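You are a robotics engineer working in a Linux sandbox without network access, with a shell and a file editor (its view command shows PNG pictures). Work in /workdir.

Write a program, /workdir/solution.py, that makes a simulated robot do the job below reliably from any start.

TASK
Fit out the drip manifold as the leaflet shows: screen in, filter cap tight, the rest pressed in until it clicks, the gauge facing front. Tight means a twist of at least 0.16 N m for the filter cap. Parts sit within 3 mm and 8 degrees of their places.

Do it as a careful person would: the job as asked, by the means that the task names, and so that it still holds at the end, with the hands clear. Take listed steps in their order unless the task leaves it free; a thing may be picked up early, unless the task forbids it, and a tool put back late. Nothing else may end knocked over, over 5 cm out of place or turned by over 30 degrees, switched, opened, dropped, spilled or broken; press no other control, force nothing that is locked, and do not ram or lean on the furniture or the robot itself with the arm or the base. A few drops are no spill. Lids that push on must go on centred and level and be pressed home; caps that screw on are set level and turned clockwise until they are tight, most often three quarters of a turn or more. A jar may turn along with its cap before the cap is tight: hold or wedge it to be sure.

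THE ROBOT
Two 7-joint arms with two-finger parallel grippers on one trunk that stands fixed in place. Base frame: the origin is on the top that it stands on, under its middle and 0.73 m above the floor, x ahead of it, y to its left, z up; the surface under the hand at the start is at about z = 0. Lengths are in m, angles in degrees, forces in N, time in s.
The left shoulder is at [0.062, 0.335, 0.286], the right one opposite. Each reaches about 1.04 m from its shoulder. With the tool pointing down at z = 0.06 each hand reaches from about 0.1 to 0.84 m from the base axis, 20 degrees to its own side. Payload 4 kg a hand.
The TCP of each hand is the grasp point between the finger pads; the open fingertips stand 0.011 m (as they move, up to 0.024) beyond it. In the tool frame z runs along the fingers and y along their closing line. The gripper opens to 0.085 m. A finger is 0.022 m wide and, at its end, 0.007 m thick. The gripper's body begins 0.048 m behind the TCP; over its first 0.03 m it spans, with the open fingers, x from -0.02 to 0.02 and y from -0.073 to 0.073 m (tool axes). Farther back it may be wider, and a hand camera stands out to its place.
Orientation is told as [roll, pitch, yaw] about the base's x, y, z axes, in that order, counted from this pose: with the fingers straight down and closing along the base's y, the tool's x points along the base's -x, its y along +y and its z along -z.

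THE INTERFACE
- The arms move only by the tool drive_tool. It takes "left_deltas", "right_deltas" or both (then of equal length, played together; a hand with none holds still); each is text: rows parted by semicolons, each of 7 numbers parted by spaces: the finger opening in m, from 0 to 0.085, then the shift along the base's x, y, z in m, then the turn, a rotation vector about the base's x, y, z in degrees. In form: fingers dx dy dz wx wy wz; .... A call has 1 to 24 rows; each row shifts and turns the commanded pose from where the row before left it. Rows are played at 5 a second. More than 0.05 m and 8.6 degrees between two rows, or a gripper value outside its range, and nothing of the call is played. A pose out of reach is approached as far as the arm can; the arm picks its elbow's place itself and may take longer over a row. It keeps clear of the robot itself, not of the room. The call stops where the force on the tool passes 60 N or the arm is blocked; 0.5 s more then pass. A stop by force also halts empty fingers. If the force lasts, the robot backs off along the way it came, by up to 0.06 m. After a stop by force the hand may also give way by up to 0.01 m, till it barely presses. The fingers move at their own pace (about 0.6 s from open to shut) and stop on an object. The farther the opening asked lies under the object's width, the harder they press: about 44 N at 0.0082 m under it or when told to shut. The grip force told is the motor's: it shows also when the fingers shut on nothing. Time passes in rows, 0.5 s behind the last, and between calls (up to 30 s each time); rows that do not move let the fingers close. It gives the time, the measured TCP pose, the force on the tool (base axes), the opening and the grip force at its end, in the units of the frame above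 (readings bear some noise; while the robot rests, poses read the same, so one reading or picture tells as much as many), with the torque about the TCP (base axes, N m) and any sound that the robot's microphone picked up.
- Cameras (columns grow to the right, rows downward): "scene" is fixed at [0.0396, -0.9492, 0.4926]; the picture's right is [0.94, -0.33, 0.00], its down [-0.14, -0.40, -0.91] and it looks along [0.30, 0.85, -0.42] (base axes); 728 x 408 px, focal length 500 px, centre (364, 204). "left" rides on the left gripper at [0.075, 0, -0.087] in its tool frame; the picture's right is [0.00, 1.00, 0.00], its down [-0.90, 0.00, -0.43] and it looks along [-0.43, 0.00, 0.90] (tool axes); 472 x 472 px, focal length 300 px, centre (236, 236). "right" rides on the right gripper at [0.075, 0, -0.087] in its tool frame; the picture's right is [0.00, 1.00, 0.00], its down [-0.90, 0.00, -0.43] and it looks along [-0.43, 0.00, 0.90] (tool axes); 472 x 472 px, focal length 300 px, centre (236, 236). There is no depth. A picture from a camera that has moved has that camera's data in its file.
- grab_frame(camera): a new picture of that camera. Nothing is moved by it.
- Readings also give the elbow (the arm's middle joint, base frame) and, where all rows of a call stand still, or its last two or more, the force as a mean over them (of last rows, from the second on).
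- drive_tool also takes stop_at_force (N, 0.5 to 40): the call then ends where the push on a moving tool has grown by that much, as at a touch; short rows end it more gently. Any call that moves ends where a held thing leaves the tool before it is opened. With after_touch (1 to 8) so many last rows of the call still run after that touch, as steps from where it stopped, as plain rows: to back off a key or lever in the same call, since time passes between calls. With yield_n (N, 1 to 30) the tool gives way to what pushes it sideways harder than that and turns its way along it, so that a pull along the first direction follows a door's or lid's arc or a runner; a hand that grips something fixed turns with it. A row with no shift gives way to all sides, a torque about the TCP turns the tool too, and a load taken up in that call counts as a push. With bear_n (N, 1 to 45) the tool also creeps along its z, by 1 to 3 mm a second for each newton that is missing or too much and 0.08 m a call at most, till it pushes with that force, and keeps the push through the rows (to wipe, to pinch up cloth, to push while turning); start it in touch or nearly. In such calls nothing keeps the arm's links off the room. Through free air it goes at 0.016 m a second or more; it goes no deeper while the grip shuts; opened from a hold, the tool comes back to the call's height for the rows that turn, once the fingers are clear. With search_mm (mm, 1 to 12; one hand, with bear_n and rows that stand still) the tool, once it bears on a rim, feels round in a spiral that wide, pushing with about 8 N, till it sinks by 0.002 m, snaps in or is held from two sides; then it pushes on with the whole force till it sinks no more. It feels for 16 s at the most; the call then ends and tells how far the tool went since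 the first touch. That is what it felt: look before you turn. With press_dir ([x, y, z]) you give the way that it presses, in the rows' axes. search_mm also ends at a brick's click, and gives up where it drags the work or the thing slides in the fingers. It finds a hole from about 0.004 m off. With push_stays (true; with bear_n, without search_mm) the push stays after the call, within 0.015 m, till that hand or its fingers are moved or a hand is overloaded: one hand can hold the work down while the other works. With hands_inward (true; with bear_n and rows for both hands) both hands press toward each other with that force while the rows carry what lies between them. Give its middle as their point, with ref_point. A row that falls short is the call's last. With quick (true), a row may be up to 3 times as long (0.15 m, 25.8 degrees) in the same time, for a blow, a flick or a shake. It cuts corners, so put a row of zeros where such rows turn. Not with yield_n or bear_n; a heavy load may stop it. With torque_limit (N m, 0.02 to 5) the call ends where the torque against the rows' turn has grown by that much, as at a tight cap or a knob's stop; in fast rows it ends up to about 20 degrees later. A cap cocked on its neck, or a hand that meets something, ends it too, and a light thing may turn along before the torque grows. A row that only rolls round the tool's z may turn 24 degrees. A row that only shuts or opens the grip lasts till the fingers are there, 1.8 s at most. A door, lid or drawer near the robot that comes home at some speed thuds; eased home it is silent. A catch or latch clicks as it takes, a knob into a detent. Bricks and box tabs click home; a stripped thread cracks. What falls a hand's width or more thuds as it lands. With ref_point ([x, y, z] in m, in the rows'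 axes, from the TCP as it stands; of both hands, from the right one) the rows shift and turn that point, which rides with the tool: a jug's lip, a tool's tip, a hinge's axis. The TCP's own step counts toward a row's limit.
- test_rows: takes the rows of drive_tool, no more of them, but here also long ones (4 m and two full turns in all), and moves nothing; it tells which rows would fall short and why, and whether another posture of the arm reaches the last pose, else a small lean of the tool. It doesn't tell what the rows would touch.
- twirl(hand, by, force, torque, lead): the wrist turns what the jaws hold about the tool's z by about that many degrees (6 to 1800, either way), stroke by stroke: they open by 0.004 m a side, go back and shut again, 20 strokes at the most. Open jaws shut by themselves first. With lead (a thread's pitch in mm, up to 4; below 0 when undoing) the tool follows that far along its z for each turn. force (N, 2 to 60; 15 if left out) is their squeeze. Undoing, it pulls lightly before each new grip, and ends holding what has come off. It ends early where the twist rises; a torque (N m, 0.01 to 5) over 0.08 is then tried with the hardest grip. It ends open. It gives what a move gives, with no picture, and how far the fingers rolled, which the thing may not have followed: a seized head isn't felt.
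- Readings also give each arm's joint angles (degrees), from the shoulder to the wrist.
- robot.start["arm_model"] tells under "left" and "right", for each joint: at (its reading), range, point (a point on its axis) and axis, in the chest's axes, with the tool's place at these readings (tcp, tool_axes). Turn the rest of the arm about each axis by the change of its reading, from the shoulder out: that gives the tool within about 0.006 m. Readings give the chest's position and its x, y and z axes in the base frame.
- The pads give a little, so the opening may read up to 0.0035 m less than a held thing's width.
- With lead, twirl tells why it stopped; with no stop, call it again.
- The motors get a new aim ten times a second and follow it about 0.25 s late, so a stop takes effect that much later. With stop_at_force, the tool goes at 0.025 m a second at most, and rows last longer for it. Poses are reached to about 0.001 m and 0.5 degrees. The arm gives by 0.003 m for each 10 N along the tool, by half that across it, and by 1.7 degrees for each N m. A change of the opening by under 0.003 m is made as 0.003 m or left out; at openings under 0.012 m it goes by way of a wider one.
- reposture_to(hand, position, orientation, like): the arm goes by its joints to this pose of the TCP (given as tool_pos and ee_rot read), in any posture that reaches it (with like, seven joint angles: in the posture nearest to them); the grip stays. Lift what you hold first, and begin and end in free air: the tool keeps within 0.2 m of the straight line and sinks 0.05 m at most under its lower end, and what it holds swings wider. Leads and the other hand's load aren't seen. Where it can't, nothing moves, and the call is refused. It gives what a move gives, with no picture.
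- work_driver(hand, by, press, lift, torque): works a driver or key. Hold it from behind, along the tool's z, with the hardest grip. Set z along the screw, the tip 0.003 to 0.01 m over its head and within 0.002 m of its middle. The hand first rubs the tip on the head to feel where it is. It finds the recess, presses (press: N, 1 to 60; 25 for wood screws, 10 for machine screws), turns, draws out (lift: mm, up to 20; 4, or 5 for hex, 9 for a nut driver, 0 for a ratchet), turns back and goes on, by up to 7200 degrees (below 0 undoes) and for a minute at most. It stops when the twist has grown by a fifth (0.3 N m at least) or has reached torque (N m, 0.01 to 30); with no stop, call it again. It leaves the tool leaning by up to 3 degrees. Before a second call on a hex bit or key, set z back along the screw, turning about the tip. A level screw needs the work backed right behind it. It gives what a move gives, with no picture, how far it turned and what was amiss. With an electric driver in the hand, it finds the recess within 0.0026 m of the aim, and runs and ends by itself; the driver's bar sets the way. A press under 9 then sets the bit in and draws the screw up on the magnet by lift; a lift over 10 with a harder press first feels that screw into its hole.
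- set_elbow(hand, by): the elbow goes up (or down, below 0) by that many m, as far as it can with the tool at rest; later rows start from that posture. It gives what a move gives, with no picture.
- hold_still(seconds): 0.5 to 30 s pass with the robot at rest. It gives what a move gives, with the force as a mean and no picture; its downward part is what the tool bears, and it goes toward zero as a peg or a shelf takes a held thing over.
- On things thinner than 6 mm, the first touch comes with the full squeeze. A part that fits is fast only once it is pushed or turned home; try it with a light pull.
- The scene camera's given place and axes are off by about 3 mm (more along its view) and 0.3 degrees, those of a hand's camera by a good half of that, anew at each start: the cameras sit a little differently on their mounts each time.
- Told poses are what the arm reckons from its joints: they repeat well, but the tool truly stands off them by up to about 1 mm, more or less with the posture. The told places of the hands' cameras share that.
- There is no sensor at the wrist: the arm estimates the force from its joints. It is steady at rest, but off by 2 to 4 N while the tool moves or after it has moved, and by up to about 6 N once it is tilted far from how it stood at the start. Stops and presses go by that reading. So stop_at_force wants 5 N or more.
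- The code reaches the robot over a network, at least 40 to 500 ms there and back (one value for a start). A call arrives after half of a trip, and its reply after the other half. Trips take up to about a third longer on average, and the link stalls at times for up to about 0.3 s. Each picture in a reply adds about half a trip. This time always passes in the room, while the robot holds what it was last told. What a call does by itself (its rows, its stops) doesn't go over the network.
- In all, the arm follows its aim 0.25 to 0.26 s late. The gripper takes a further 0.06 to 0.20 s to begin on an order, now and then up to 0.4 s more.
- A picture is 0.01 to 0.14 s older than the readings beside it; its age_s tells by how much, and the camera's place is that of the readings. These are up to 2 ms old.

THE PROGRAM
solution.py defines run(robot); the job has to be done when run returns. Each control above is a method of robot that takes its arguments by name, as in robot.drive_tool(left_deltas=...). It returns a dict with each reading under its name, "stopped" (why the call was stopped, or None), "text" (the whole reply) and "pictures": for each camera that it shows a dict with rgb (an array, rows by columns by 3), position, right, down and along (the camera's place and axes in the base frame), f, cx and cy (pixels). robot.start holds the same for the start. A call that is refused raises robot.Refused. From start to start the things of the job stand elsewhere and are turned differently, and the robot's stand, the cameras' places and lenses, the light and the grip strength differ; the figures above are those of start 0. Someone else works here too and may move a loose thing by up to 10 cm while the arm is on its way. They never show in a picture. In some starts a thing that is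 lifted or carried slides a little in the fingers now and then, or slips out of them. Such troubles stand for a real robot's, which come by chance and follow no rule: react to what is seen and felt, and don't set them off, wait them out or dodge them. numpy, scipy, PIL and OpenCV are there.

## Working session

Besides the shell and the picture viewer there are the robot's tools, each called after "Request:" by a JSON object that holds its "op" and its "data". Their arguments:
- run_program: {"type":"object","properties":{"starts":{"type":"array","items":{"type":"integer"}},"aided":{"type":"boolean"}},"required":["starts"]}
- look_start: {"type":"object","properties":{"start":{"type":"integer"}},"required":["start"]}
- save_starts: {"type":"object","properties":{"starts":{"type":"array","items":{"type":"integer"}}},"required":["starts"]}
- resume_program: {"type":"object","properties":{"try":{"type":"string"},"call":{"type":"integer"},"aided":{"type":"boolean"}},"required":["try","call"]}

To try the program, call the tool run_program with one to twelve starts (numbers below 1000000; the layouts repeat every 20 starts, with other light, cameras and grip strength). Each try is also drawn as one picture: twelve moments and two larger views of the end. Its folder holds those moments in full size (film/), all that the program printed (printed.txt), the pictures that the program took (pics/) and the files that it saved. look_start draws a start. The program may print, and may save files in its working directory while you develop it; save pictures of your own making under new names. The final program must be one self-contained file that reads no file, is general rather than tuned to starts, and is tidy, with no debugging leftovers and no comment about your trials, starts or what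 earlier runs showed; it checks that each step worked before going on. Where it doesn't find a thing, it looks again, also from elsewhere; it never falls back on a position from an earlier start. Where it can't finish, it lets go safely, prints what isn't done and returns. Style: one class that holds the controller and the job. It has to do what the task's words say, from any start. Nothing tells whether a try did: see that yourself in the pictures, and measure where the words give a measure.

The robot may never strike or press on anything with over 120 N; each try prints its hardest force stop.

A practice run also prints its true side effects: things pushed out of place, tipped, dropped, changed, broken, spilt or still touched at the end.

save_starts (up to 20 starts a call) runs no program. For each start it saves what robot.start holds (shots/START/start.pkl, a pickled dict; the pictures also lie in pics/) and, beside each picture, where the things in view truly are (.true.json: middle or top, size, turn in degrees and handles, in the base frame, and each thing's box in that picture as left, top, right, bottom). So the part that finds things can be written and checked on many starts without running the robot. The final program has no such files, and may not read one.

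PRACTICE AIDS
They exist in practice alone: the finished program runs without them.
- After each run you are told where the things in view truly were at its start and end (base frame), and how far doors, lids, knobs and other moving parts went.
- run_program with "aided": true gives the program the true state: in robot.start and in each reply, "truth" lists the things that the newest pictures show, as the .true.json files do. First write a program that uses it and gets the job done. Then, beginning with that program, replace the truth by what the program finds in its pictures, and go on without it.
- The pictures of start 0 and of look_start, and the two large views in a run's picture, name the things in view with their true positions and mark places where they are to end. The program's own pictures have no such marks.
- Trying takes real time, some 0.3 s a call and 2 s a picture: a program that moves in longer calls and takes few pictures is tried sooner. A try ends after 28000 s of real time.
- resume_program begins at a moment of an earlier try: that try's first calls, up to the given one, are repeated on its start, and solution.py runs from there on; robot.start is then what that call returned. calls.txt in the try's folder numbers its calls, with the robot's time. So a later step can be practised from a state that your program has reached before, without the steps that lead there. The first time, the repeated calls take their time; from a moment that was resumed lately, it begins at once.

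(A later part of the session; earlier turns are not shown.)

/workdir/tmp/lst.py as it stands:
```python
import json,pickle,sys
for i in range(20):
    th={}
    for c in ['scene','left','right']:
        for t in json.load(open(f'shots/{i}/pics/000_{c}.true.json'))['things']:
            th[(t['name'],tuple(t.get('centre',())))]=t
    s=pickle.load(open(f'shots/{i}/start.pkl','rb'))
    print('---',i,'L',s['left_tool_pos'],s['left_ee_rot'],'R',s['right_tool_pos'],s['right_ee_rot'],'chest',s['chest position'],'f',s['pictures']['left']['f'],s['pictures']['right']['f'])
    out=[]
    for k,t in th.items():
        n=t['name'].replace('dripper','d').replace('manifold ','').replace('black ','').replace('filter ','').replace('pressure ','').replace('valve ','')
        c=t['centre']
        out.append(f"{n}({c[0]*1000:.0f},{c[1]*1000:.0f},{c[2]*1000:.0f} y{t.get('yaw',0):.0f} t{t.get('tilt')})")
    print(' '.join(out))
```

Request:
{"op": "look_start", "data": {"start": 16}}

```text
t: 0.0
left_tool_pos: [0.4463, 0.1105, 0.2884]
left_ee_rot: [0.0, 0.0, 0.0]
left_wrist_force: [0.0, 0.0, 0.0]
left_moment: [0.0, 0.0, 0.0]
left_width: 0.0852
left_grip_force: 0.2
left_joint angles: [13.4, 21.5, -23.2, 85.3, 8.5, 75.0, 142.6]
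left_elbow: [0.2088, 0.2999, 0.6778]
right_tool_pos: [0.4243, -0.1778, 0.3296]
right_ee_rot: [0.1, -0.1, -0.1]
right_wrist_force: [0.0, 0.0, 0.0]
right_moment: [0.0, 0.0, 0.0]
right_width: 0.0852
right_grip_force: 0.0
right_joint angles: [-12.4, 17.1, -47.0, 87.8, 12.6, 80.5, 144.6]
right_elbow: [0.175, -0.3629, 0.689]
chest position: [-0.0001, 0.0001, 0.2858]
chest axes: [[1.0, -0.0002, 0.0], [0.0002, 1.0, 0.0], [0.0, 0.0, 1.0]]
pictures: runs/002_start16/pics/000_scene.png, runs/002_start16/pics/000_right.png, runs/002_start16/pics/000_left.png
```

```bash
cd /workdir; python3 -c "
import cv2, numpy as np
ims=[]
for i,(x0,y0,x1,y1) in [(6,(430,90,650,310)),(13,(460,80,700,300)),(3,(450,90,680,310)),(5,(460,80,680,300))]:
    im=cv2.imread(f'shots/{i}/pics/000_scene.png')[y0:y1,x0:x1]
    ims.append(cv2.resize(im,(720,700),interpolation=cv2.INTER_CUBIC))
cv2.imwrite('tmp/a.png',np.vstack([np.hstack(ims[:2]),np.hstack(ims[2:])]))
"
```

```text
(no output)
```

View /workdir/tmp/a.png

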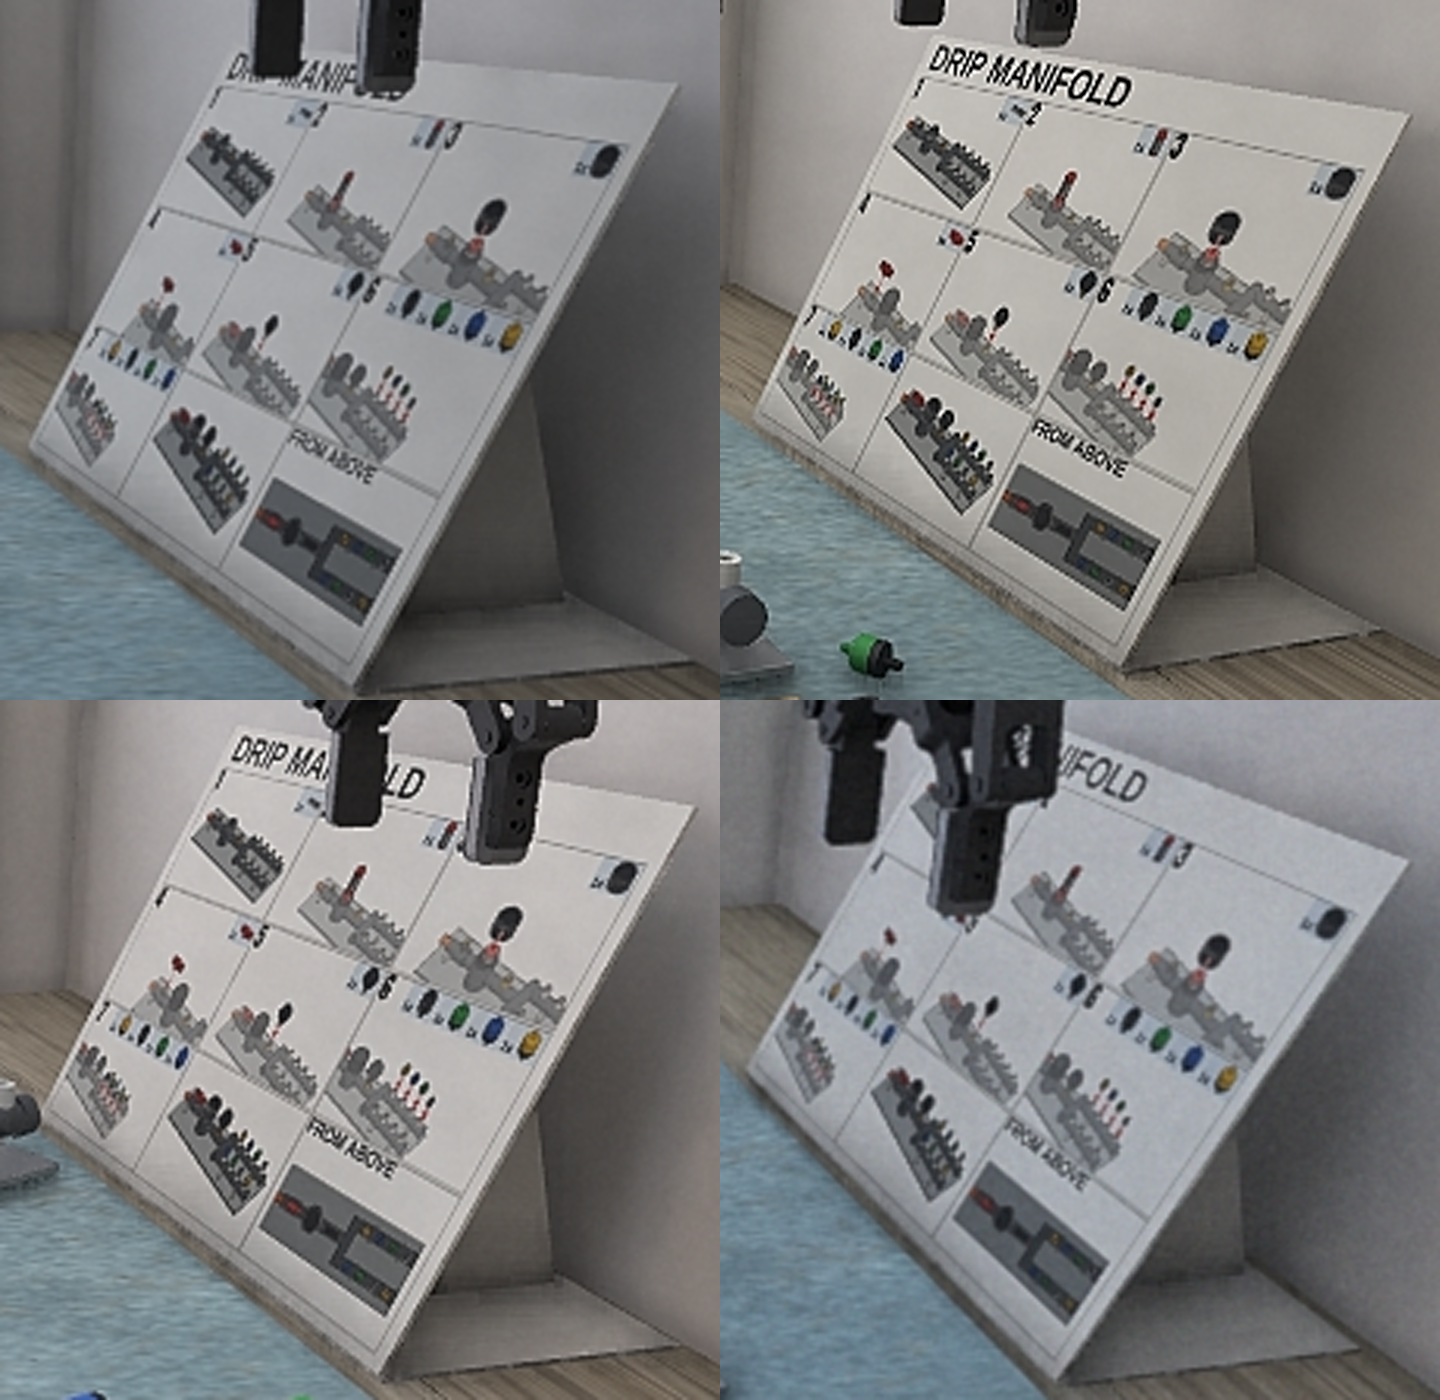

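```bash
cd /workdir; mkdir -p dev; cat > dev/base0.py <<'E'
import numpy as np, cv2, time, pickle
from scipy.spatial.transform import Rotation as Rot
R0=np.diag([-1.,1.,-1.])
def rot(v): return Rot.from_rotvec(np.radians(v)).as_matrix()
def rz(a): return rot([0,0,a])
def ry(a): return rot([0,a,0])
def rx(a): return rot([a,0,0])
def unit(v): v=np.asarray(v,float); return v/np.linalg.norm(v)
class B:
    def __init__(s,robot):
        s.r=robot; s.st=dict(robot.start); s.grip={'left':0.085,'right':0.085}; s.n=0
    def upd(s,r):
        s.st.update(r); return r
    def pose(s,h):
        return np.array(s.st[h+'_tool_pos'],float), Rot.from_euler('xyz',s.st[h+'_ee_rot'],degrees=True).as_matrix()@R0
    def rows(s,h,p,R,w=None,step=0.045,ang=8.):
        p0,Ra=s.pose(h)
        if w is not None: s.grip[h]=w
        d=np.asarray(p)-p0; rv=np.degrees(Rot.from_matrix(R@Ra.T).as_rotvec())
        n=int(max(1,np.ceil(np.linalg.norm(d)/step),np.ceil(np.linalg.norm(rv)/ang)))
        return [[s.grip[h],*(d/n),*(rv/n)]]*n
    def txt(s,rows): return '; '.join(' '.join('%.5f'%x for x in r) for r in rows)
    def go(s,h,p,R,w=None,step=0.045,ang=8.,**k):
        rows=s.rows(h,p,R,w,step,ang)
        for i in range(0,len(rows),24):
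            r=s.upd(s.r.drive_tool(**{h+'_deltas':s.txt(rows[i:i+24])},**k))
            if r['stopped']: print('STOP',r['stopped']); break
        return r
    def camgo(s,h,target,dist,R):
        along=R@unit([-0.4308,0,0.9025]); c=np.asarray(target)-along*dist
        return s.go(h,c-R@np.array([0.075,0,-0.087]),R)
    def snap(s,cam,name):
        r=s.upd(s.r.grab_frame(camera=cam)); p=r['pictures'][cam]
        pickle.dump({'pic':p,'st':{k:v for k,v in s.st.items() if k not in('pictures','arm_model')}},open(name+'.pkl','wb'))
        cv2.imwrite(name+'.png',p['rgb'][:,:,::-1]); return p
    def truth(s,name):
        return [t for t in s.r.start['truth'] if t['name']==name]
E
cat dev/base0.py > solution.py; cat >> solution.py <<'E'
def run(robot):
    b=B(robot)
    print(dir(robot))
    print(robot.start['truth'][:2] if isinstance(robot.start['truth'],list) else robot.start['truth'])
    t=time.time()
    r=b.go('right',[0.35,-0.35,0.3],R0); print(r['text'],list(r.keys()),list(r['pictures'].keys()),time.time()-t)
    r=b.go('left',[0.35,0.1,0.3],R0); print(r['text'])
    # leaflet
    R=ry(-25)@R0
    b.camgo('left',[0.63,0.08,0.13],0.36,R); b.snap('left','leaf_all'); print(b.st['text'])
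    for i,(y,z) in enumerate([(0.21,0.2),(0.08,0.2),(-0.05,0.2),(0.21,0.125),(0.08,0.125),(-0.05,0.125),(0.21,0.05),(0.08,0.05),(-0.05,0.05)]):
        x=0.565+z*0.577
        b.camgo('left',[x,y,z],0.17,ry(-15)@R0); b.snap('left',f'leaf_{i}')
    b.go('left',[0.35,0.2,0.3],R0)
    for n,p in [('valve',[0.325,0.23,0.05]),('bowl',[0.325,0.16,0.05]),('ports',[0.325,-0.03,0.05]),('handle',[0.215,0.36,0.017]),('gauge',[0.395,0.34,0.045]),('screen',[0.395,0.43,0.04]),('cap',[0.285,0.43,0.025])]:
        b.camgo('left',p,0.19,R0); b.snap('left',n)
E
```

```text
(no output)
```

Request:
{"op": "run_program", "data": {"starts": [16], "aided": true}}

```text
start 16: the program ran to its end; ended at 49 s after 37 calls; force stops 0; side effects: none; picture: runs/003_start16/film.png
truly, at the start (base frame, m): drip manifold middle [0.325, 0.08, 0.043], turned -90.0 degrees; filter screen middle [0.395, 0.43, 0.04], turned -90.0 degrees; filter cap middle [0.285, 0.43, 0.025], turned -90.0 degrees; valve handle middle [0.215, 0.36, 0.017], turned -156.0 degrees; pressure gauge middle [0.395, 0.34, 0.045], turned -90.0 degrees; blue dripper middle [0.445, -0.232, 0.019], turned 56.0 degrees; green dripper middle [0.231, 0.01, 0.019], turned -11.0 degrees; black stopper middle [0.382, -0.329, 0.017], turned -15.0 degrees; yellow dripper middle [0.308, -0.257, 0.019], turned -20.0 degrees; yellow dripper middle [0.327, -0.312, 0.019], turned -26.0 degrees; blue dripper middle [0.275, -0.316, 0.03], turned -90.0 degrees; green dripper middle [0.479, -0.164, 0.019], turned 175.0 degrees; black stopper middle [0.24, -0.329, 0.017], turned -51.0 degrees; manifold leaflet middle [0.648, 0.08, 0.138], turned -90.0 degrees; manifold work board middle [0.375, 0.08, 0.012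], turned -90.0 degrees; blue cloth middle [0.289, -0.439, 0.017], its own corners [[0.275, -0.434, 0.001], [0.342, -0.455, 0.001], [0.406, -0.406, 0.001], [0.214, -0.384, 0.001]], 28% lying open
truly, at the end (base frame, m): drip manifold middle [0.325, 0.08, 0.043], turned -90.0 degrees; filter screen middle [0.395, 0.43, 0.04], turned -90.0 degrees; filter cap middle [0.285, 0.43, 0.025], turned -90.0 degrees; valve handle middle [0.215, 0.36, 0.017], turned -156.0 degrees; pressure gauge middle [0.395, 0.34, 0.045], turned -90.0 degrees; blue dripper middle [0.445, -0.232, 0.019], turned 56.0 degrees; green dripper middle [0.231, 0.01, 0.019], turned -11.0 degrees; black stopper middle [0.382, -0.329, 0.017], turned -15.0 degrees; yellow dripper middle [0.308, -0.257, 0.019], turned -20.0 degrees; yellow dripper middle [0.327, -0.312, 0.019], turned -26.0 degrees; blue dripper middle [0.275, -0.316, 0.03], turned -90.0 degrees; green dripper middle [0.479, -0.164, 0.019], turned 175.0 degrees; black stopper middle [0.24, -0.329, 0.017], turned -51.0 degrees; blue cloth middle [0.289, -0.439, 0.017], its own corners [[0.275, -0.434, 0.001], [0.342, -0.455, 0.001], [0.406, -0.406, 0.001], [0.214, -0.384, 0.001]], 28% lying open; manifold work board middle [0.375, 0.08, 0.012], turned -90.0 degrees
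ibute__', '__getstate__', '__gt__', '__hash__', '__init__', '__init_subclass__', '__le__', '__lt__', '__module__', '__ne__', '__new__', '__reduce__', '__reduce_ex__', '__repr__', '__setattr__', '__sizeof__', '__static_attributes__', '__str__', '__subclasshook__', '__weakref__', '_answer', '_n', 'start']
[{'name': 'drip manifold', 'centre': [0.325, 0.08, 0.043], 'size': [0.4, 0.13, 0.068], 'yaw': -90.0, 'tilt': 0, 'foot_top_z': [0.009, 0.077]}, {'name': 'filter screen', 'centre': [0.395, 0.43, 0.04], 'size': [0.03, 0.03, 0.062], 'yaw': -90.0, 'tilt': 0, 'foot_top_z': [0.009, 0.071]}]
t: 3.2
left_tool_pos: [0.4463, 0.1106, 0.2883]
left_ee_rot: [0.0, 0.0, 0.0]
left_wrist_force: [0.0, -0.1, 0.0]
left_moment: [0.02, 0.0, 0.01]
left_width: 0.0852
left_grip_force: 0.1
left_joint angles: [13.4, 21.5, -23.2, 85.3, 8.5, 75.0, 142.7]
left_elbow: [0.2088, 0.2999, 0.6778]
right_tool_pos: [0.3499, -0.3495, 0.3003]
right_ee_rot: [-0.1, 0.1, 0.1]
right_wrist_force: [1.2, 0.9, -0.8]
right_moment: [-0.19, 0.14, 0.06]
right_width: 0.0852
right_grip_force: 0.1
right_joint angles: [-85.9, 7.8, -88.4, 107.5, 8.3, 72.6, 175.1]
right_elbow: [0.0519, -0.381, 0.704]
right joints allow a turn about the tool's z of: [360.0, -70.0]
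chest position: [-0.0001, 0.0001, 0.2858]
chest axes: [[1.0, 0.0, 0.0], [0.0, 1.0, 0.0], [0.0, 0.0, 1.0]] ['stopped', 'text', 't', 'left_tool_pos', 'left_ee_rot', 'left_wrist_force', 'left_moment', 'left_width', 'left_grip_force', 'left_joint angles', 'left_elbow', 'right_tool_pos', 'right_ee_rot', 'right_wrist_force', 'right_moment', 'right_width', 'right_grip_force', 'right_joint angles', 'right_elbow', "right joints allow a turn about the tool's z of", 'chest position', 'chest axes', 'truth', 'pictures'] [] 3.5717074871063232
t: 4.6
left_tool_pos: [0.3498, 0.1006, 0.3003]
left_ee_rot: [0.0, -0.1, 0.0]
left_wrist_force: [0.3, -0.5, 0.1]
left_moment: [-0.04, 0.02, -0.19]
left_width: 0.0852
left_grip_force: 0.0
left_joint angles: [16.2, 11.1, -26.6, 96.8, 5.2, 73.3, 136.1]
left_elbow: [0.137, 0.314, 0.699]
right_tool_pos: [0.35, -0.3493, 0.3005]
right_ee_rot: [-0.2, 0.1, 0.1]
right_wrist_force: [1.2, 1.0, -0.9]
right_moment: [-0.2, 0.13, 0.05]
right_width: 0.0852
right_grip_force: 0.1
right_joint angles: [-85.8, 7.7, -88.3, 107.4, 8.3, 72.6, 175.1]
right_elbow: [0.0519, -0.381, 0.704]
left joints allow a turn about the tool's z of: [40.0, -320.0]
chest position: [-0.0001, 0.0001, 0.2858]
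chest axes: [[1.0, 0.0, 0.0], [0.0, 1.0, 0.0], [0.0, 0.0, 1.0]]
taken
```

```bash
cd /workdir; ls runs/003_start16 runs/003_start16/pics | head -80; cat runs/003_start16/calls.txt | head -20; cat > dev/mont.py <<'E'
import sys,cv2,numpy as np
def mont(files,out,cols=3,scale=1.0,flip=False,crop=None):
    ims=[]
    for f in files:
        im=cv2.imread(f) if isinstance(f,str) else f
        if crop: im=im[crop[1]:crop[3],crop[0]:crop[2]]
        if flip: im=im[::-1,::-1]
        if scale!=1: im=cv2.resize(im,None,fx=scale,fy=scale,interpolation=cv2.INTER_CUBIC if scale>1 else cv2.INTER_AREA)
        ims.append(np.ascontiguousarray(im))
    H=max(i.shape[0] for i in ims);W=max(i.shape[1] for i in ims)
    ims=[cv2.copyMakeBorder(i,0,H-i.shape[0],0,W-i.shape[1],0) for i in ims]
    while len(ims)%cols: ims.append(np.zeros_like(ims[0]))
    cv2.imwrite(out,np.vstack([np.hstack(ims[i:i+cols]) for i in range(0,len(ims),cols)]))
if __name__=='__main__':
    import argparse
    a=argparse.ArgumentParser();a.add_argument('files',nargs='+');a.add_argument('-o',default='/workdir/tmp/a.png');a.add_argument('-c',type=int,default=3);a.add_argument('-s',type=float,default=1);a.add_argument('-f',action='store_true');a.add_argument('--crop',type=int,nargs=4)
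    a=a.parse_args();mont(a.files,a.o,a.c,a.s,a.f,a.crop)
E
cd runs/003_start16; python3 ../../dev/mont.py leaf_?.png -f -s 1.3 --crop 50 100 420 380
```

```text
runs/003_start16:
bowl.pkl
bowl.png
calls.txt
cap.pkl
cap.png
film
film.png
gauge.pkl
gauge.png
handle.pkl
handle.png
leaf_0.pkl
leaf_0.png
leaf_1.pkl
leaf_1.png
leaf_2.pkl
leaf_2.png
leaf_3.pkl
leaf_3.png
leaf_4.pkl
leaf_4.png
leaf_5.pkl
leaf_5.png
leaf_6.pkl
leaf_6.png
leaf_7.pkl
leaf_7.png
leaf_8.pkl
leaf_8.png
leaf_all.pkl
leaf_all.png
pics
ports.pkl
ports.png
printed.txt
screen.pkl
screen.png
solution.py
valve.pkl
valve.png

runs/003_start16/pics:
000_left.json
000_left.png
000_right.json
000_right.png
000_scene.json
000_scene.png
005_left.json
005_left.png
007_left.json
007_left.png
010_left.json
010_left.png
012_left.json
012_left.png
015_left.json
015_left.png
017_left.json
017_left.png
019_left.json
019_left.png
022_left.json
022_left.png
024_left.json
024_left.png
026_left.json
026_left.png
030_left.json
030_left.png
032_left.json
032_left.png
035_left.json
035_left.png
037_left.json
037_left.png
040_left.json
040_left.png
042_left.json
1 3.2 s drive_tool
2 4.6 s drive_tool
3 6.3 s drive_tool
4 6.5 s grab_frame
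5 9.2 s drive_tool
6 9.4 s grab_frame
7 11.6 s drive_tool
8 11.8 s grab_frame
9 14.2 s drive_tool
10 14.4 s grab_frame
11 17.4 s drive_tool
12 17.6 s grab_frame
13 19.9 s drive_tool
14 20.1 s grab_frame
15 21.5 s drive_tool
16 21.7 s grab_frame
17 24.7 s drive_tool
18 24.9 s grab_frame
19 27.1 s drive_tool
20 27.3 s grab_frame
```

View /workdir/tmp/a.png

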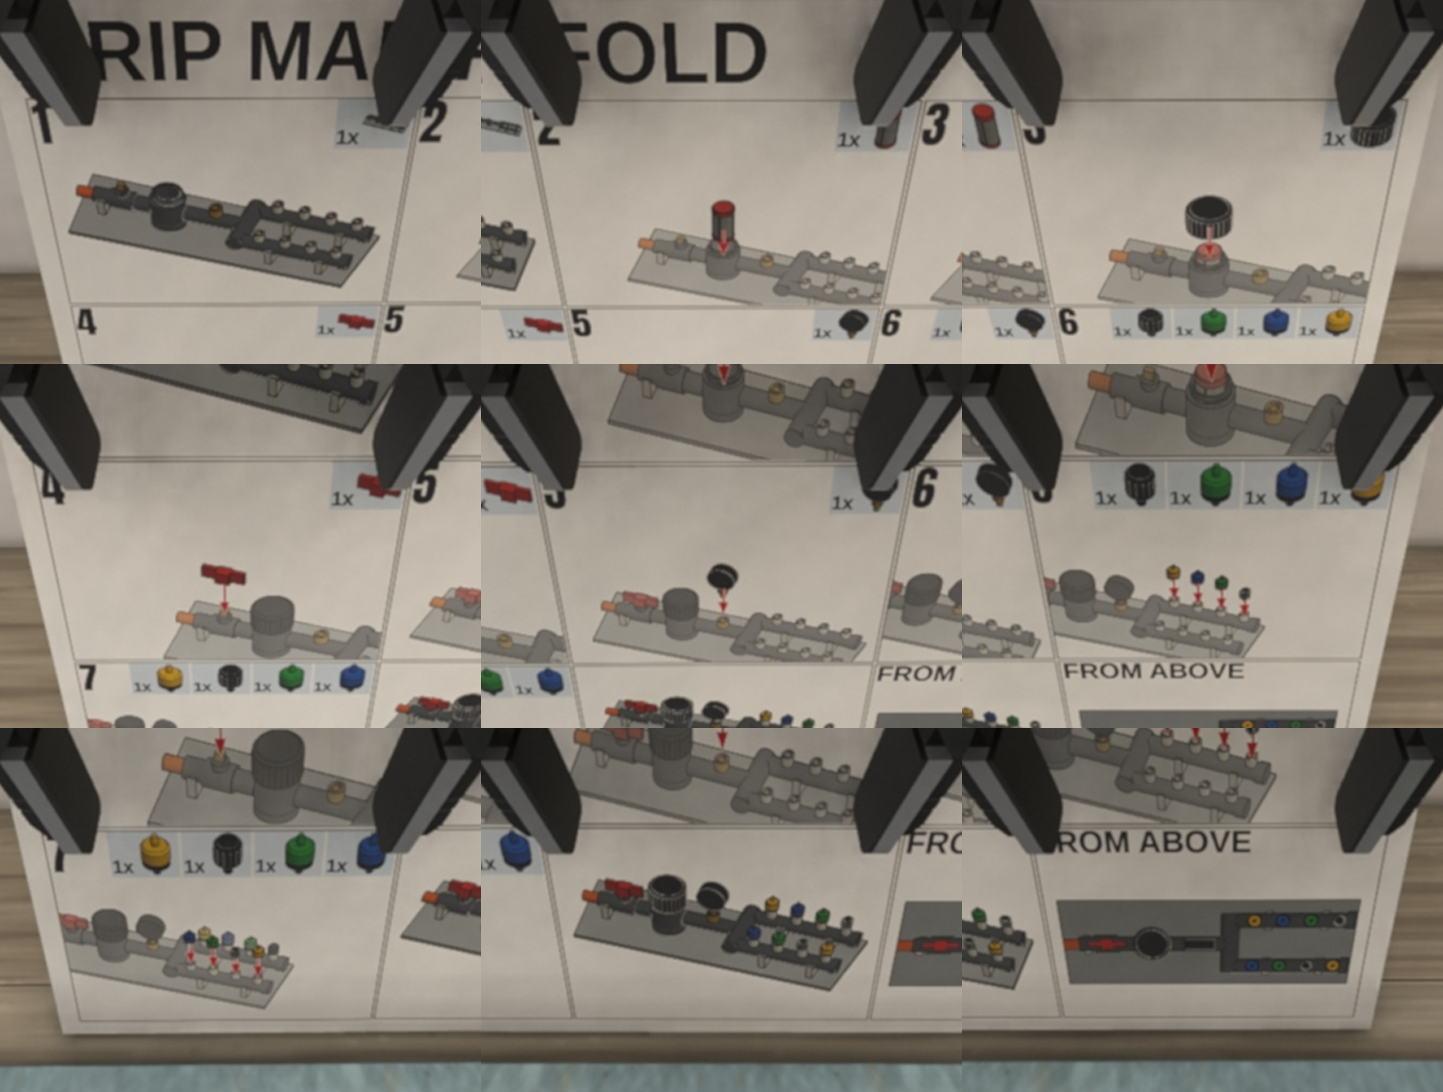

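```bash
cd /workdir/runs/003_start16; python3 ../../dev/mont.py valve.png bowl.png ports.png handle.png gauge.png screen.png -f -s 1.6 --crop 86 86 386 386
```

```text
(no output)
```

View /workdir/tmp/a.png

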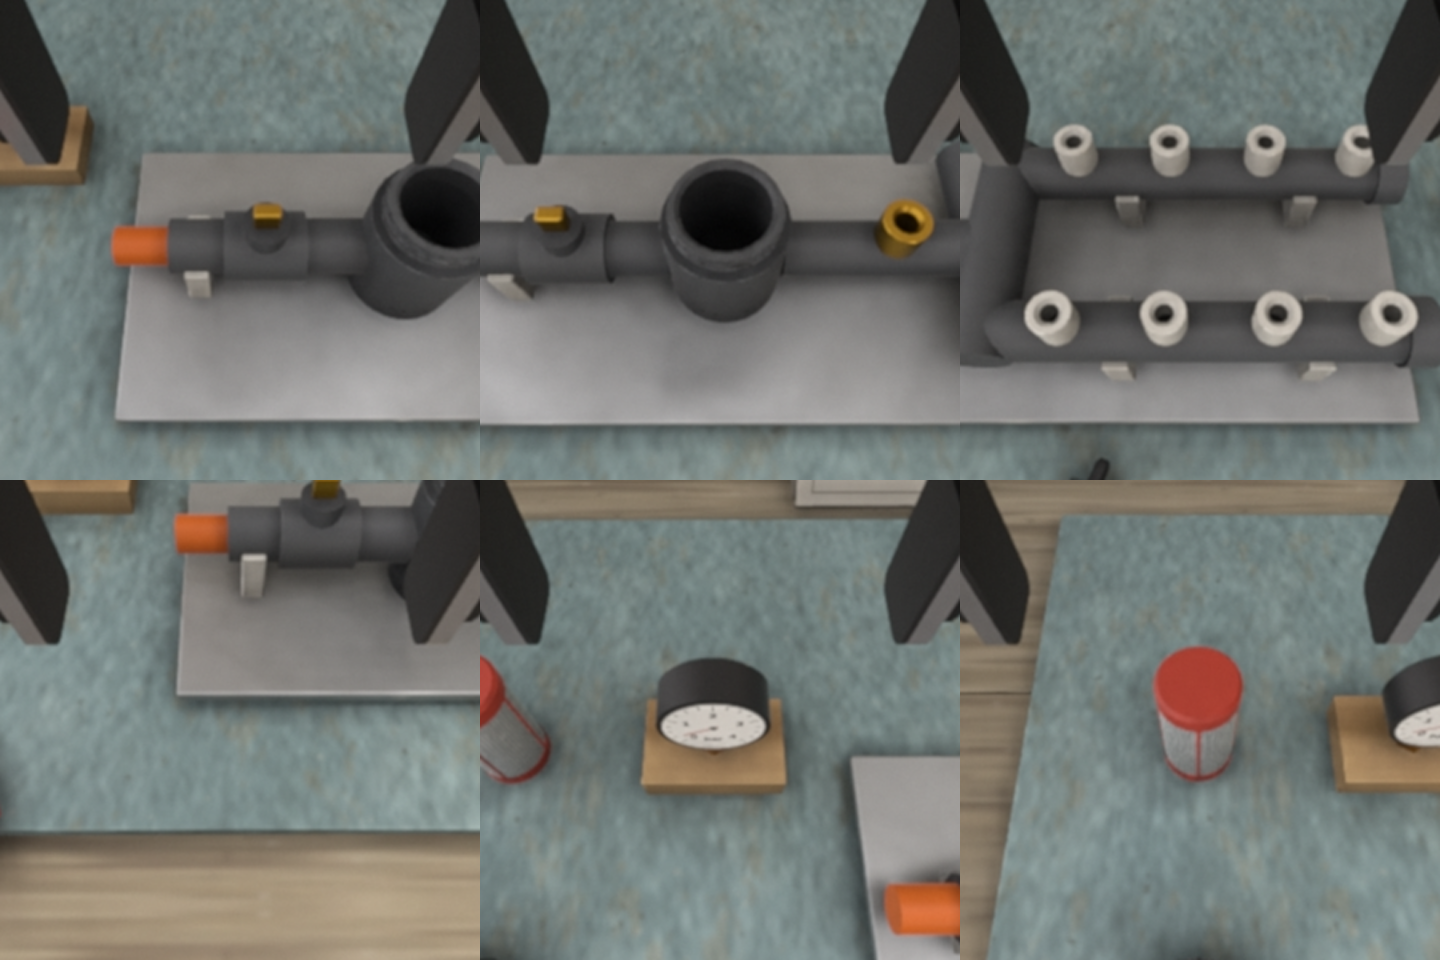

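View /workdir/runs/003_start16/film.png

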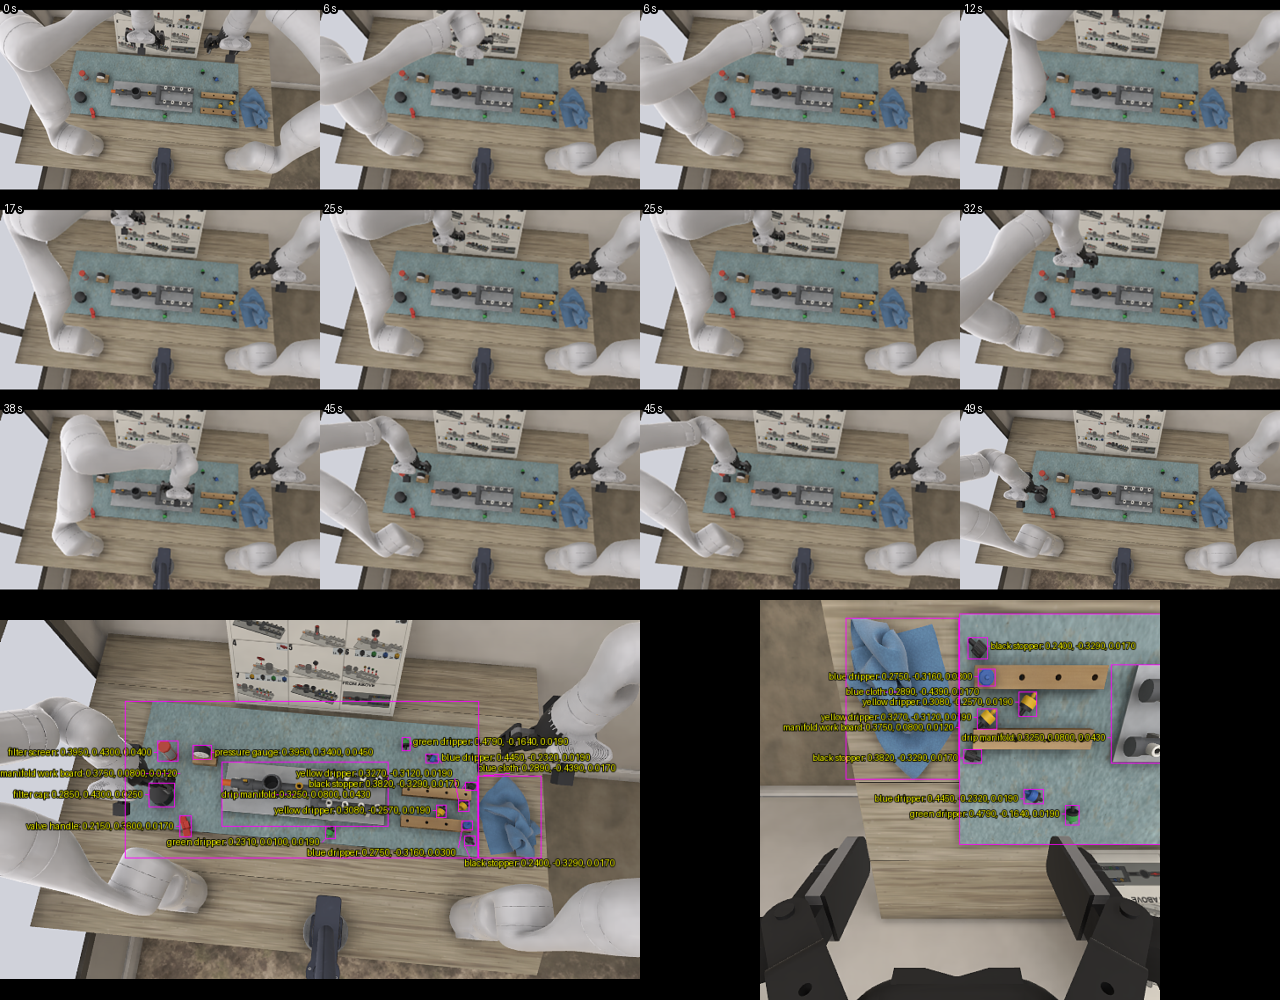

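Request:
{"op": "look_start", "data": {"start": 12}}

```text
t: 0.0
left_tool_pos: [0.3618, 0.1031, 0.3464]
left_ee_rot: [0.0, 0.0, 0.0]
left_wrist_force: [0.0, 0.0, 0.0]
left_moment: [0.0, 0.0, 0.0]
left_width: 0.0853
left_grip_force: 0.1
left_joint angles: [19.7, 10.2, -20.8, 88.7, 3.6, 81.7, 139.3]
left_elbow: [0.1299, 0.311, 0.6998]
right_tool_pos: [0.4818, -0.252, 0.3387]
right_ee_rot: [0.0, -0.1, -0.1]
right_wrist_force: [0.0, 0.0, 0.0]
right_moment: [0.0, 0.0, 0.0]
right_width: 0.0853
right_grip_force: 0.1
right_joint angles: [-30.3, 29.3, -67.6, 80.1, 27.0, 88.0, 144.5]
right_elbow: [0.2291, -0.4391, 0.656]
chest position: [0.0001, 0.0001, 0.2858]
chest axes: [[1.0, -0.0002, 0.0], [0.0002, 1.0, 0.0], [0.0, 0.0, 1.0]]
pictures: runs/004_start12/pics/000_scene.png, runs/004_start12/pics/000_right.png, runs/004_start12/pics/000_left.png
```

```bash
cd /workdir
cat > dev/kin.py <<'E'
import numpy as np
from scipy.spatial.transform import Rotation as Rot
class Kin:
    def __init__(s,m,chest):
        s.at=np.radians(m['at']); s.lim=np.radians(m['range']); s.pt=np.array(m['point'])+chest
        s.ax=np.array(m['axis']); s.ax/=np.linalg.norm(s.ax,axis=1)[:,None]
        s.tcp=np.array(m['tcp'])+chest; s.R=Rot.from_matrix(np.array(m['tool_axes']).T).as_matrix()
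        s.K=np.array([np.cross(np.eye(3),a) for a in s.ax])
    def fk(s,q):
        q=np.atleast_2d(q); n=len(q); R=np.tile(np.eye(3),(n,1,1)); t=np.zeros((n,3)); P=np.empty((n,7,3)); A=np.empty((n,7,3))
        for i in range(7):
            P[:,i]=R@s.pt[i]+t; A[:,i]=R@s.ax[i]
            d=(q[:,i]-s.at[i])[:,None,None]
            R=R@(np.eye(3)+np.sin(d)*s.K[i]+(1-np.cos(d))*(s.K[i]@s.K[i]))
            t=P[:,i]-R@s.pt[i]
        return R@s.tcp+t,R@s.R,P,A
    def ik(s,p,R,q,it=40):
        q=np.array(q,float); 
        for k in range(it):
            pp,RR,P,A=s.fk(q)
            e=np.hstack([p-pp,0.3*Rot.from_matrix(R@RR.transpose(0,2,1)).as_rotvec()])
            J=np.concatenate([np.cross(A,pp[:,None]-P),0.3*A],2).transpose(0,2,1)
            dq=(J.transpose(0,2,1)@np.linalg.solve(J@J.transpose(0,2,1)+1e-4*np.eye(6),e[...,None]))[...,0]
            q+=dq/np.maximum(1,np.abs(dq).max(1)/0.5)[:,None]
            q=(q+np.pi)%(2*np.pi)-np.pi
            q[:,1::2]=np.clip(q[:,1::2],s.lim[1::2,0],s.lim[1::2,1])
        return q,np.linalg.norm(e,axis=1),P
    def best(s,p,R,q0):
        rng=np.random.default_rng(0); seeds=np.vstack([q0,rng.uniform(s.lim[:,0],s.lim[:,1],(150,7))])
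        q,e,P=s.ik(np.array(p),R,seeds)
        m=np.minimum(q-s.lim[:,0],s.lim[:,1]-q).min(1)
        c=-P[:,3,2]*5+0.1*np.abs(q-q0).max(1)+np.maximum(0,0.3-m)*3+np.where((e<1e-3)&(m>0.03),0,1e3)
        i=c.argmin(); return q[i] if c[i]<100 else None
E
python3 - <<'E'
import sys; sys.path.insert(0,'dev')
from kin import *; import pickle,glob
s=pickle.load(open('shots/16/start.pkl','rb'))
for h in ['left','right']:
    k=Kin(s['arm_model'][h],np.array(s['chest position']))
    p,R,P,A=k.fk(np.zeros(7)); print(h,'zero',p.round(4),R.round(3)); print(P.round(4)[0],A.round(3)[0])
    for i in range(0,20,5):
        o=pickle.load(open(f'shots/{i}/start.pkl','rb'))
        p,R,P,A=k.fk(np.radians(o[h+'_joint angles'])); print(((p[0]-o[h+'_tool_pos'])*1000).round(1))
E
```

```text
left zero [[0.0601 0.3288 1.3305]] [[[-1. -0.  0.]
  [ 0. -1. -0.]
  [ 0. -0.  1.]]]
[[0.0599 0.3301 0.1575]
 [0.0599 0.3354 0.2858]
 [0.0599 0.3419 0.4962]
 [0.0599 0.3355 0.7067]
 [0.06   0.3291 0.9151]
 [0.06   0.3289 1.021 ]
 [0.0601 0.3288 1.1885]] [[ 0.  0. -1.]
 [ 0.  1.  0.]
 [ 0. -0.  1.]
 [ 0.  1.  0.]
 [ 0. -0.  1.]
 [ 0.  1. -0.]
 [ 0. -0.  1.]]
[-0.2  0.2 -0.8]
[-0.5 -0.6  0.2]
[ 0.   0.3 -0. ]
[-0.2 -0.1 -0. ]
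right zero [[ 0.06   -0.3286  1.3305]] [[[-1.  0.  0.]
  [-0. -1.  0.]
  [ 0.  0.  1.]]]
[[ 0.0599 -0.3299  0.1575]
 [ 0.0598 -0.3352  0.2858]
 [ 0.0599 -0.3417  0.4962]
 [ 0.0598 -0.3352  0.7066]
 [ 0.0599 -0.3289  0.9151]
 [ 0.0599 -0.3287  1.021 ]
 [ 0.0599 -0.3286  1.1884]] [[ 0.  0.  1.]
 [-0.  1.  0.]
 [ 0.  0. -1.]
 [-0.  1. -0.]
 [ 0. -0. -1.]
 [-0.  1. -0.]
 [-0. -0. -1.]]
[-0.2  0.4 -0.4]
[-0.1 -0.   0.1]
[-0.7  0.1 -0.3]
[-0.5  0.1 -0.4]
```

```bash
cd /workdir; python3 dev/mont.py runs/004_start12/pics/000_scene.png runs/004_start12/pics/000_left.png -c 2; cat dev/base0.py dev/kin.py > dev/base1.py; cat >> dev/base1.py <<'E'
class B1(B):
    def __init__(s,robot):
        B.__init__(s,robot)
        s.k={h:Kin(robot.start['arm_model'][h],np.array(robot.start['chest position'])) for h in('left','right')}
    def q(s,h): return np.radians(s.st[h+'_joint angles'])
    def jump(s,h,p,R):
        q=s.k[h].best(p,R,s.q(h))
        if q is None: print('NO IK',h,p); return None
        t=s.st['t'];q0=s.q(h)
        try:
            r=s.upd(s.r.reposture_to(hand=h,position=[float(x) for x in p],orientation=[float(x) for x in Rot.from_matrix(R@R0).as_euler('xyz',degrees=True)],like=[float(x) for x in np.degrees(q)]))
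        except s.r.Refused as e: print('REFUSED',e); return None
        print('jump',h,'dt %.1f'%(r['t']-t),'dq',np.degrees(np.abs(q-q0).max()).round(),'want',np.degrees(q).round(),'got',np.degrees(s.q(h)).round(),'err',((s.pose(h)[0]-p)*1000).round(1),r['stopped'])
        return r
    def campose(s,target,dist,R):
        c=np.asarray(target)-R@unit([-0.4308,0,0.9025])*dist
        return c-R@np.array([0.075,0,-0.087])
    def view(s,h,target,dist,R,name,safe=0.2):
        p=s.campose(target,dist,R)
        p0,Ra=s.pose(h)
        if p0[2]<safe-0.01: s.go(h,[p0[0],p0[1],safe],Ra)
        if s.jump(h,[p[0],p[1],max(p[2],safe)],R) is None: return
        if p[2]<safe: s.go(h,p,R)
        s.snap(h,name)
E
cat dev/base1.py > solution.py; cat >> solution.py <<'E'
def run(robot):
    b=B1(robot)
    b.jump('left',[0.4,0.55,0.35],R0)
    for i,(az,t) in enumerate([(0,0),(90,0),(-90,0),(180,0),(90,-25),(180,-25)]):
        b.view('right',[0.21,0.288,0.017],0.165,rz(az)@ry(t)@R0,f'handle{i}',0.15)
    for i,(az,t) in enumerate([(0,0),(90,0),(90,-25),(180,0)]):
        b.view('right',[0.449,0.287,0.018],0.17,rz(az)@ry(t)@R0,f'gauge{i}',0.15)
    for i,(az,t) in enumerate([(0,0),(90,0),(0,-30),(180,0)]):
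        b.view('right',[0.445,-0.24,0.018],0.165,rz(az)@ry(t)@R0,f'drip{i}',0.15)
E
```

```text
(no output)
```

View /workdir/tmp/a.png

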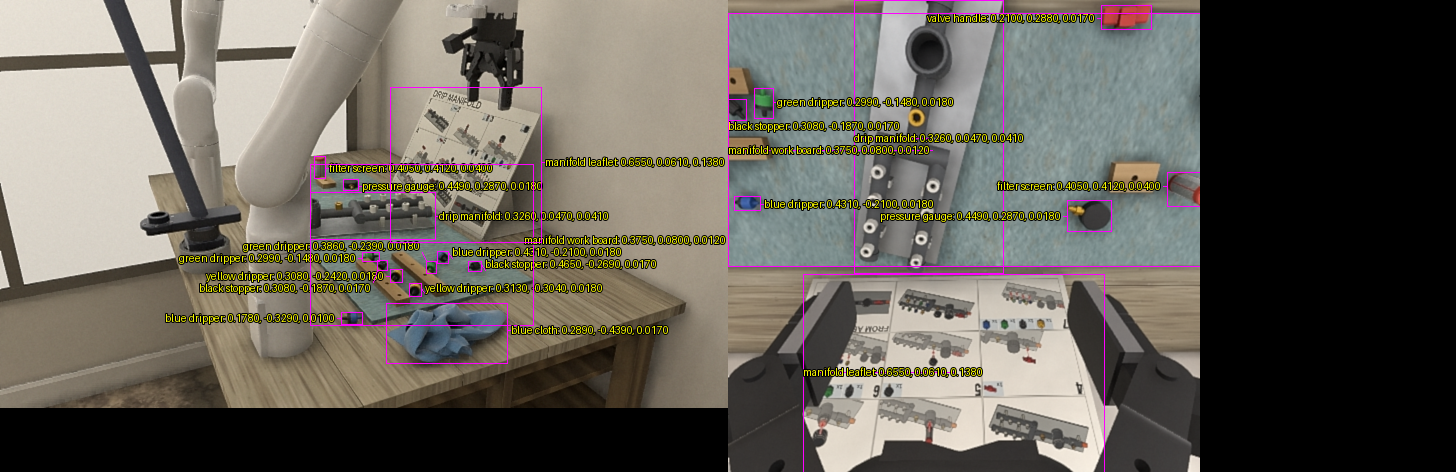

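Request:
{"op": "run_program", "data": {"starts": [12]}}

```text
start 12: the program ran to its end; ended at 82 s after 35 calls; force stops 0; side effects: none; picture: runs/005_start12/film.png
truly, at the start (base frame, m): drip manifold middle [0.326, 0.047, 0.041], turned -15.0 degrees; filter screen middle [0.405, 0.412, 0.04], turned 76.0 degrees; valve handle middle [0.21, 0.288, 0.017], turned -88.0 degrees; pressure gauge middle [0.449, 0.287, 0.018], turned 163.0 degrees; blue dripper middle [0.431, -0.21, 0.018], turned 178.0 degrees; green dripper middle [0.299, -0.148, 0.018], turned -102.0 degrees; black stopper middle [0.465, -0.269, 0.017], turned -90.0 degrees; yellow dripper middle [0.308, -0.242, 0.018], turned 130.0 degrees; yellow dripper middle [0.313, -0.304, 0.018], turned 144.0 degrees; blue dripper middle [0.178, -0.329, 0.01], turned 162.0 degrees; green dripper middle [0.386, -0.239, 0.018], turned 139.0 degrees; black stopper middle [0.308, -0.187, 0.017], turned 129.0 degrees; manifold work board middle [0.375, 0.08, 0.012], turned -90.0 degrees; manifold leaflet middle [0.655, 0.061, 0.138], turned -89.0 degrees; blue cloth middle [0.289, -0.439, 0.017], its own corners [[0.275, -0.434, 0.001], [0.342, -0.455, 0.001], [0.406, -0.406, 0.001], [0.214, -0.384, 0.001]], 28% lying open
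truly, at the end (base frame, m): drip manifold middle [0.326, 0.047, 0.041], turned -15.0 degrees; filter screen middle [0.405, 0.412, 0.04], turned 76.0 degrees; valve handle middle [0.21, 0.288, 0.017], turned -88.0 degrees; pressure gauge middle [0.449, 0.287, 0.018], turned 163.0 degrees; blue dripper middle [0.431, -0.21, 0.018], turned 178.0 degrees; green dripper middle [0.299, -0.148, 0.018], turned -102.0 degrees; black stopper middle [0.465, -0.269, 0.017], turned -90.0 degrees; yellow dripper middle [0.308, -0.242, 0.018], turned 130.0 degrees; yellow dripper middle [0.313, -0.304, 0.018], turned 144.0 degrees; blue dripper middle [0.178, -0.329, 0.01], turned 162.0 degrees; green dripper middle [0.386, -0.239, 0.018], turned 139.0 degrees; black stopper middle [0.308, -0.187, 0.017], turned 129.0 degrees; blue cloth middle [0.289, -0.439, 0.017], its own corners [[0.275, -0.434, 0.001], [0.342, -0.455, 0.001], [0.406, -0.406, 0.001], [0.214, -0.384, 0.001]], 28% lying open; manifold work board middle [0.375, 0.08, 0.012], turned -90.0 degrees; manifold leaflet middle [0.655, 0.061, 0.138], turned -89.0 degrees
jump left dt 10.0 dq 169.0 want [  95.  -25.  105.   86. -156.  -88.   10.] got [  95.  -25.  104.   86. -156.  -87.   10.] err [-0.2 -0.1 -0.3] None
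REFUSED it found no way there; nothing moved
jump right dt 14.1 dq 166.0 want [ -95.  -55. -152.   51.  157.  -78.   27.] got [ -92.  -56. -144.   51.  150.  -80.   30.] err [-0.1  0.2  0.4] None
REFUSED it found no way there; nothing moved
jump right dt 5.6 dq 89.0 want [ -92.  -56. -144.   53.  150.  -79.  120.] got [ -90.  -57. -138.   52.  146.  -81.  123.] err [ 0.5  0.1 -0.3] None
REFUSED it found no way there; nothing moved
jump right dt 2.1 dq 21.0 want [-111.  -65. -151.   34.  134. -100.  126.] got [-109.  -66. -144.   34.  128. -101.  127.] err [-0.4  0.2 -0.4] None
NO IK right [np.float64(0.4507674744347551), np.float64(0.287), 0.15]
NO IK right [np.float64(0.449), np.float64(0.2887674744347551), 0.15]
jump right dt 3.7 dq 58.0 want [-118.  -52. -149.   65.  130.  -58.   69.] got [-116.  -53. -144.   65.  125.  -61.   71.] err [-0.1  0.1  0.3] None
NO IK right [np.float64(0.4472325255652449), np.float64(0.287), 0.15]
jump right dt 3.7 dq 60.0 want [-143.  -28. -142.  108.  158.  -52.   12.] got [-138.  -30. -134.  108.  154.  -54.   16.] err [ 0.2 -0.6  0.4] None
jump right dt 9.4 dq 149.0 want [   7.   24.   -9.  109.    5.   47. -108.] got [   7.   24.   -8.  109.    4.   48. -107.] err [ 0.  -0.1  0.2] None
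jump right dt 5.3 dq 90.0 want [   1.   13.  -27.  142.  -86.  -18. -115.] got [   4.   12.  -23.  142.  -86.  -18. -115.] err [-0.3 -0.3 -0.1] None
jump right dt 7.2 dq 127.0 want [ 17.  23.   5. 111.  -3.  47. -10.] got [ 16.  22.   4. 111.  -2.  47. -11.] err [ 0.4  0.2 -0.1] None
```

```bash
cd /workdir/runs/005_start12; ls *.png; python3 ../../dev/mont.py handle?.png gauge?.png drip?.png -f -s 2.0 -c 4 --crop 146 146 326 326
```

```text
drip0.png
drip1.png
drip2.png
drip3.png
film.png
gauge2.png
handle1.png
handle3.png
handle5.png
```

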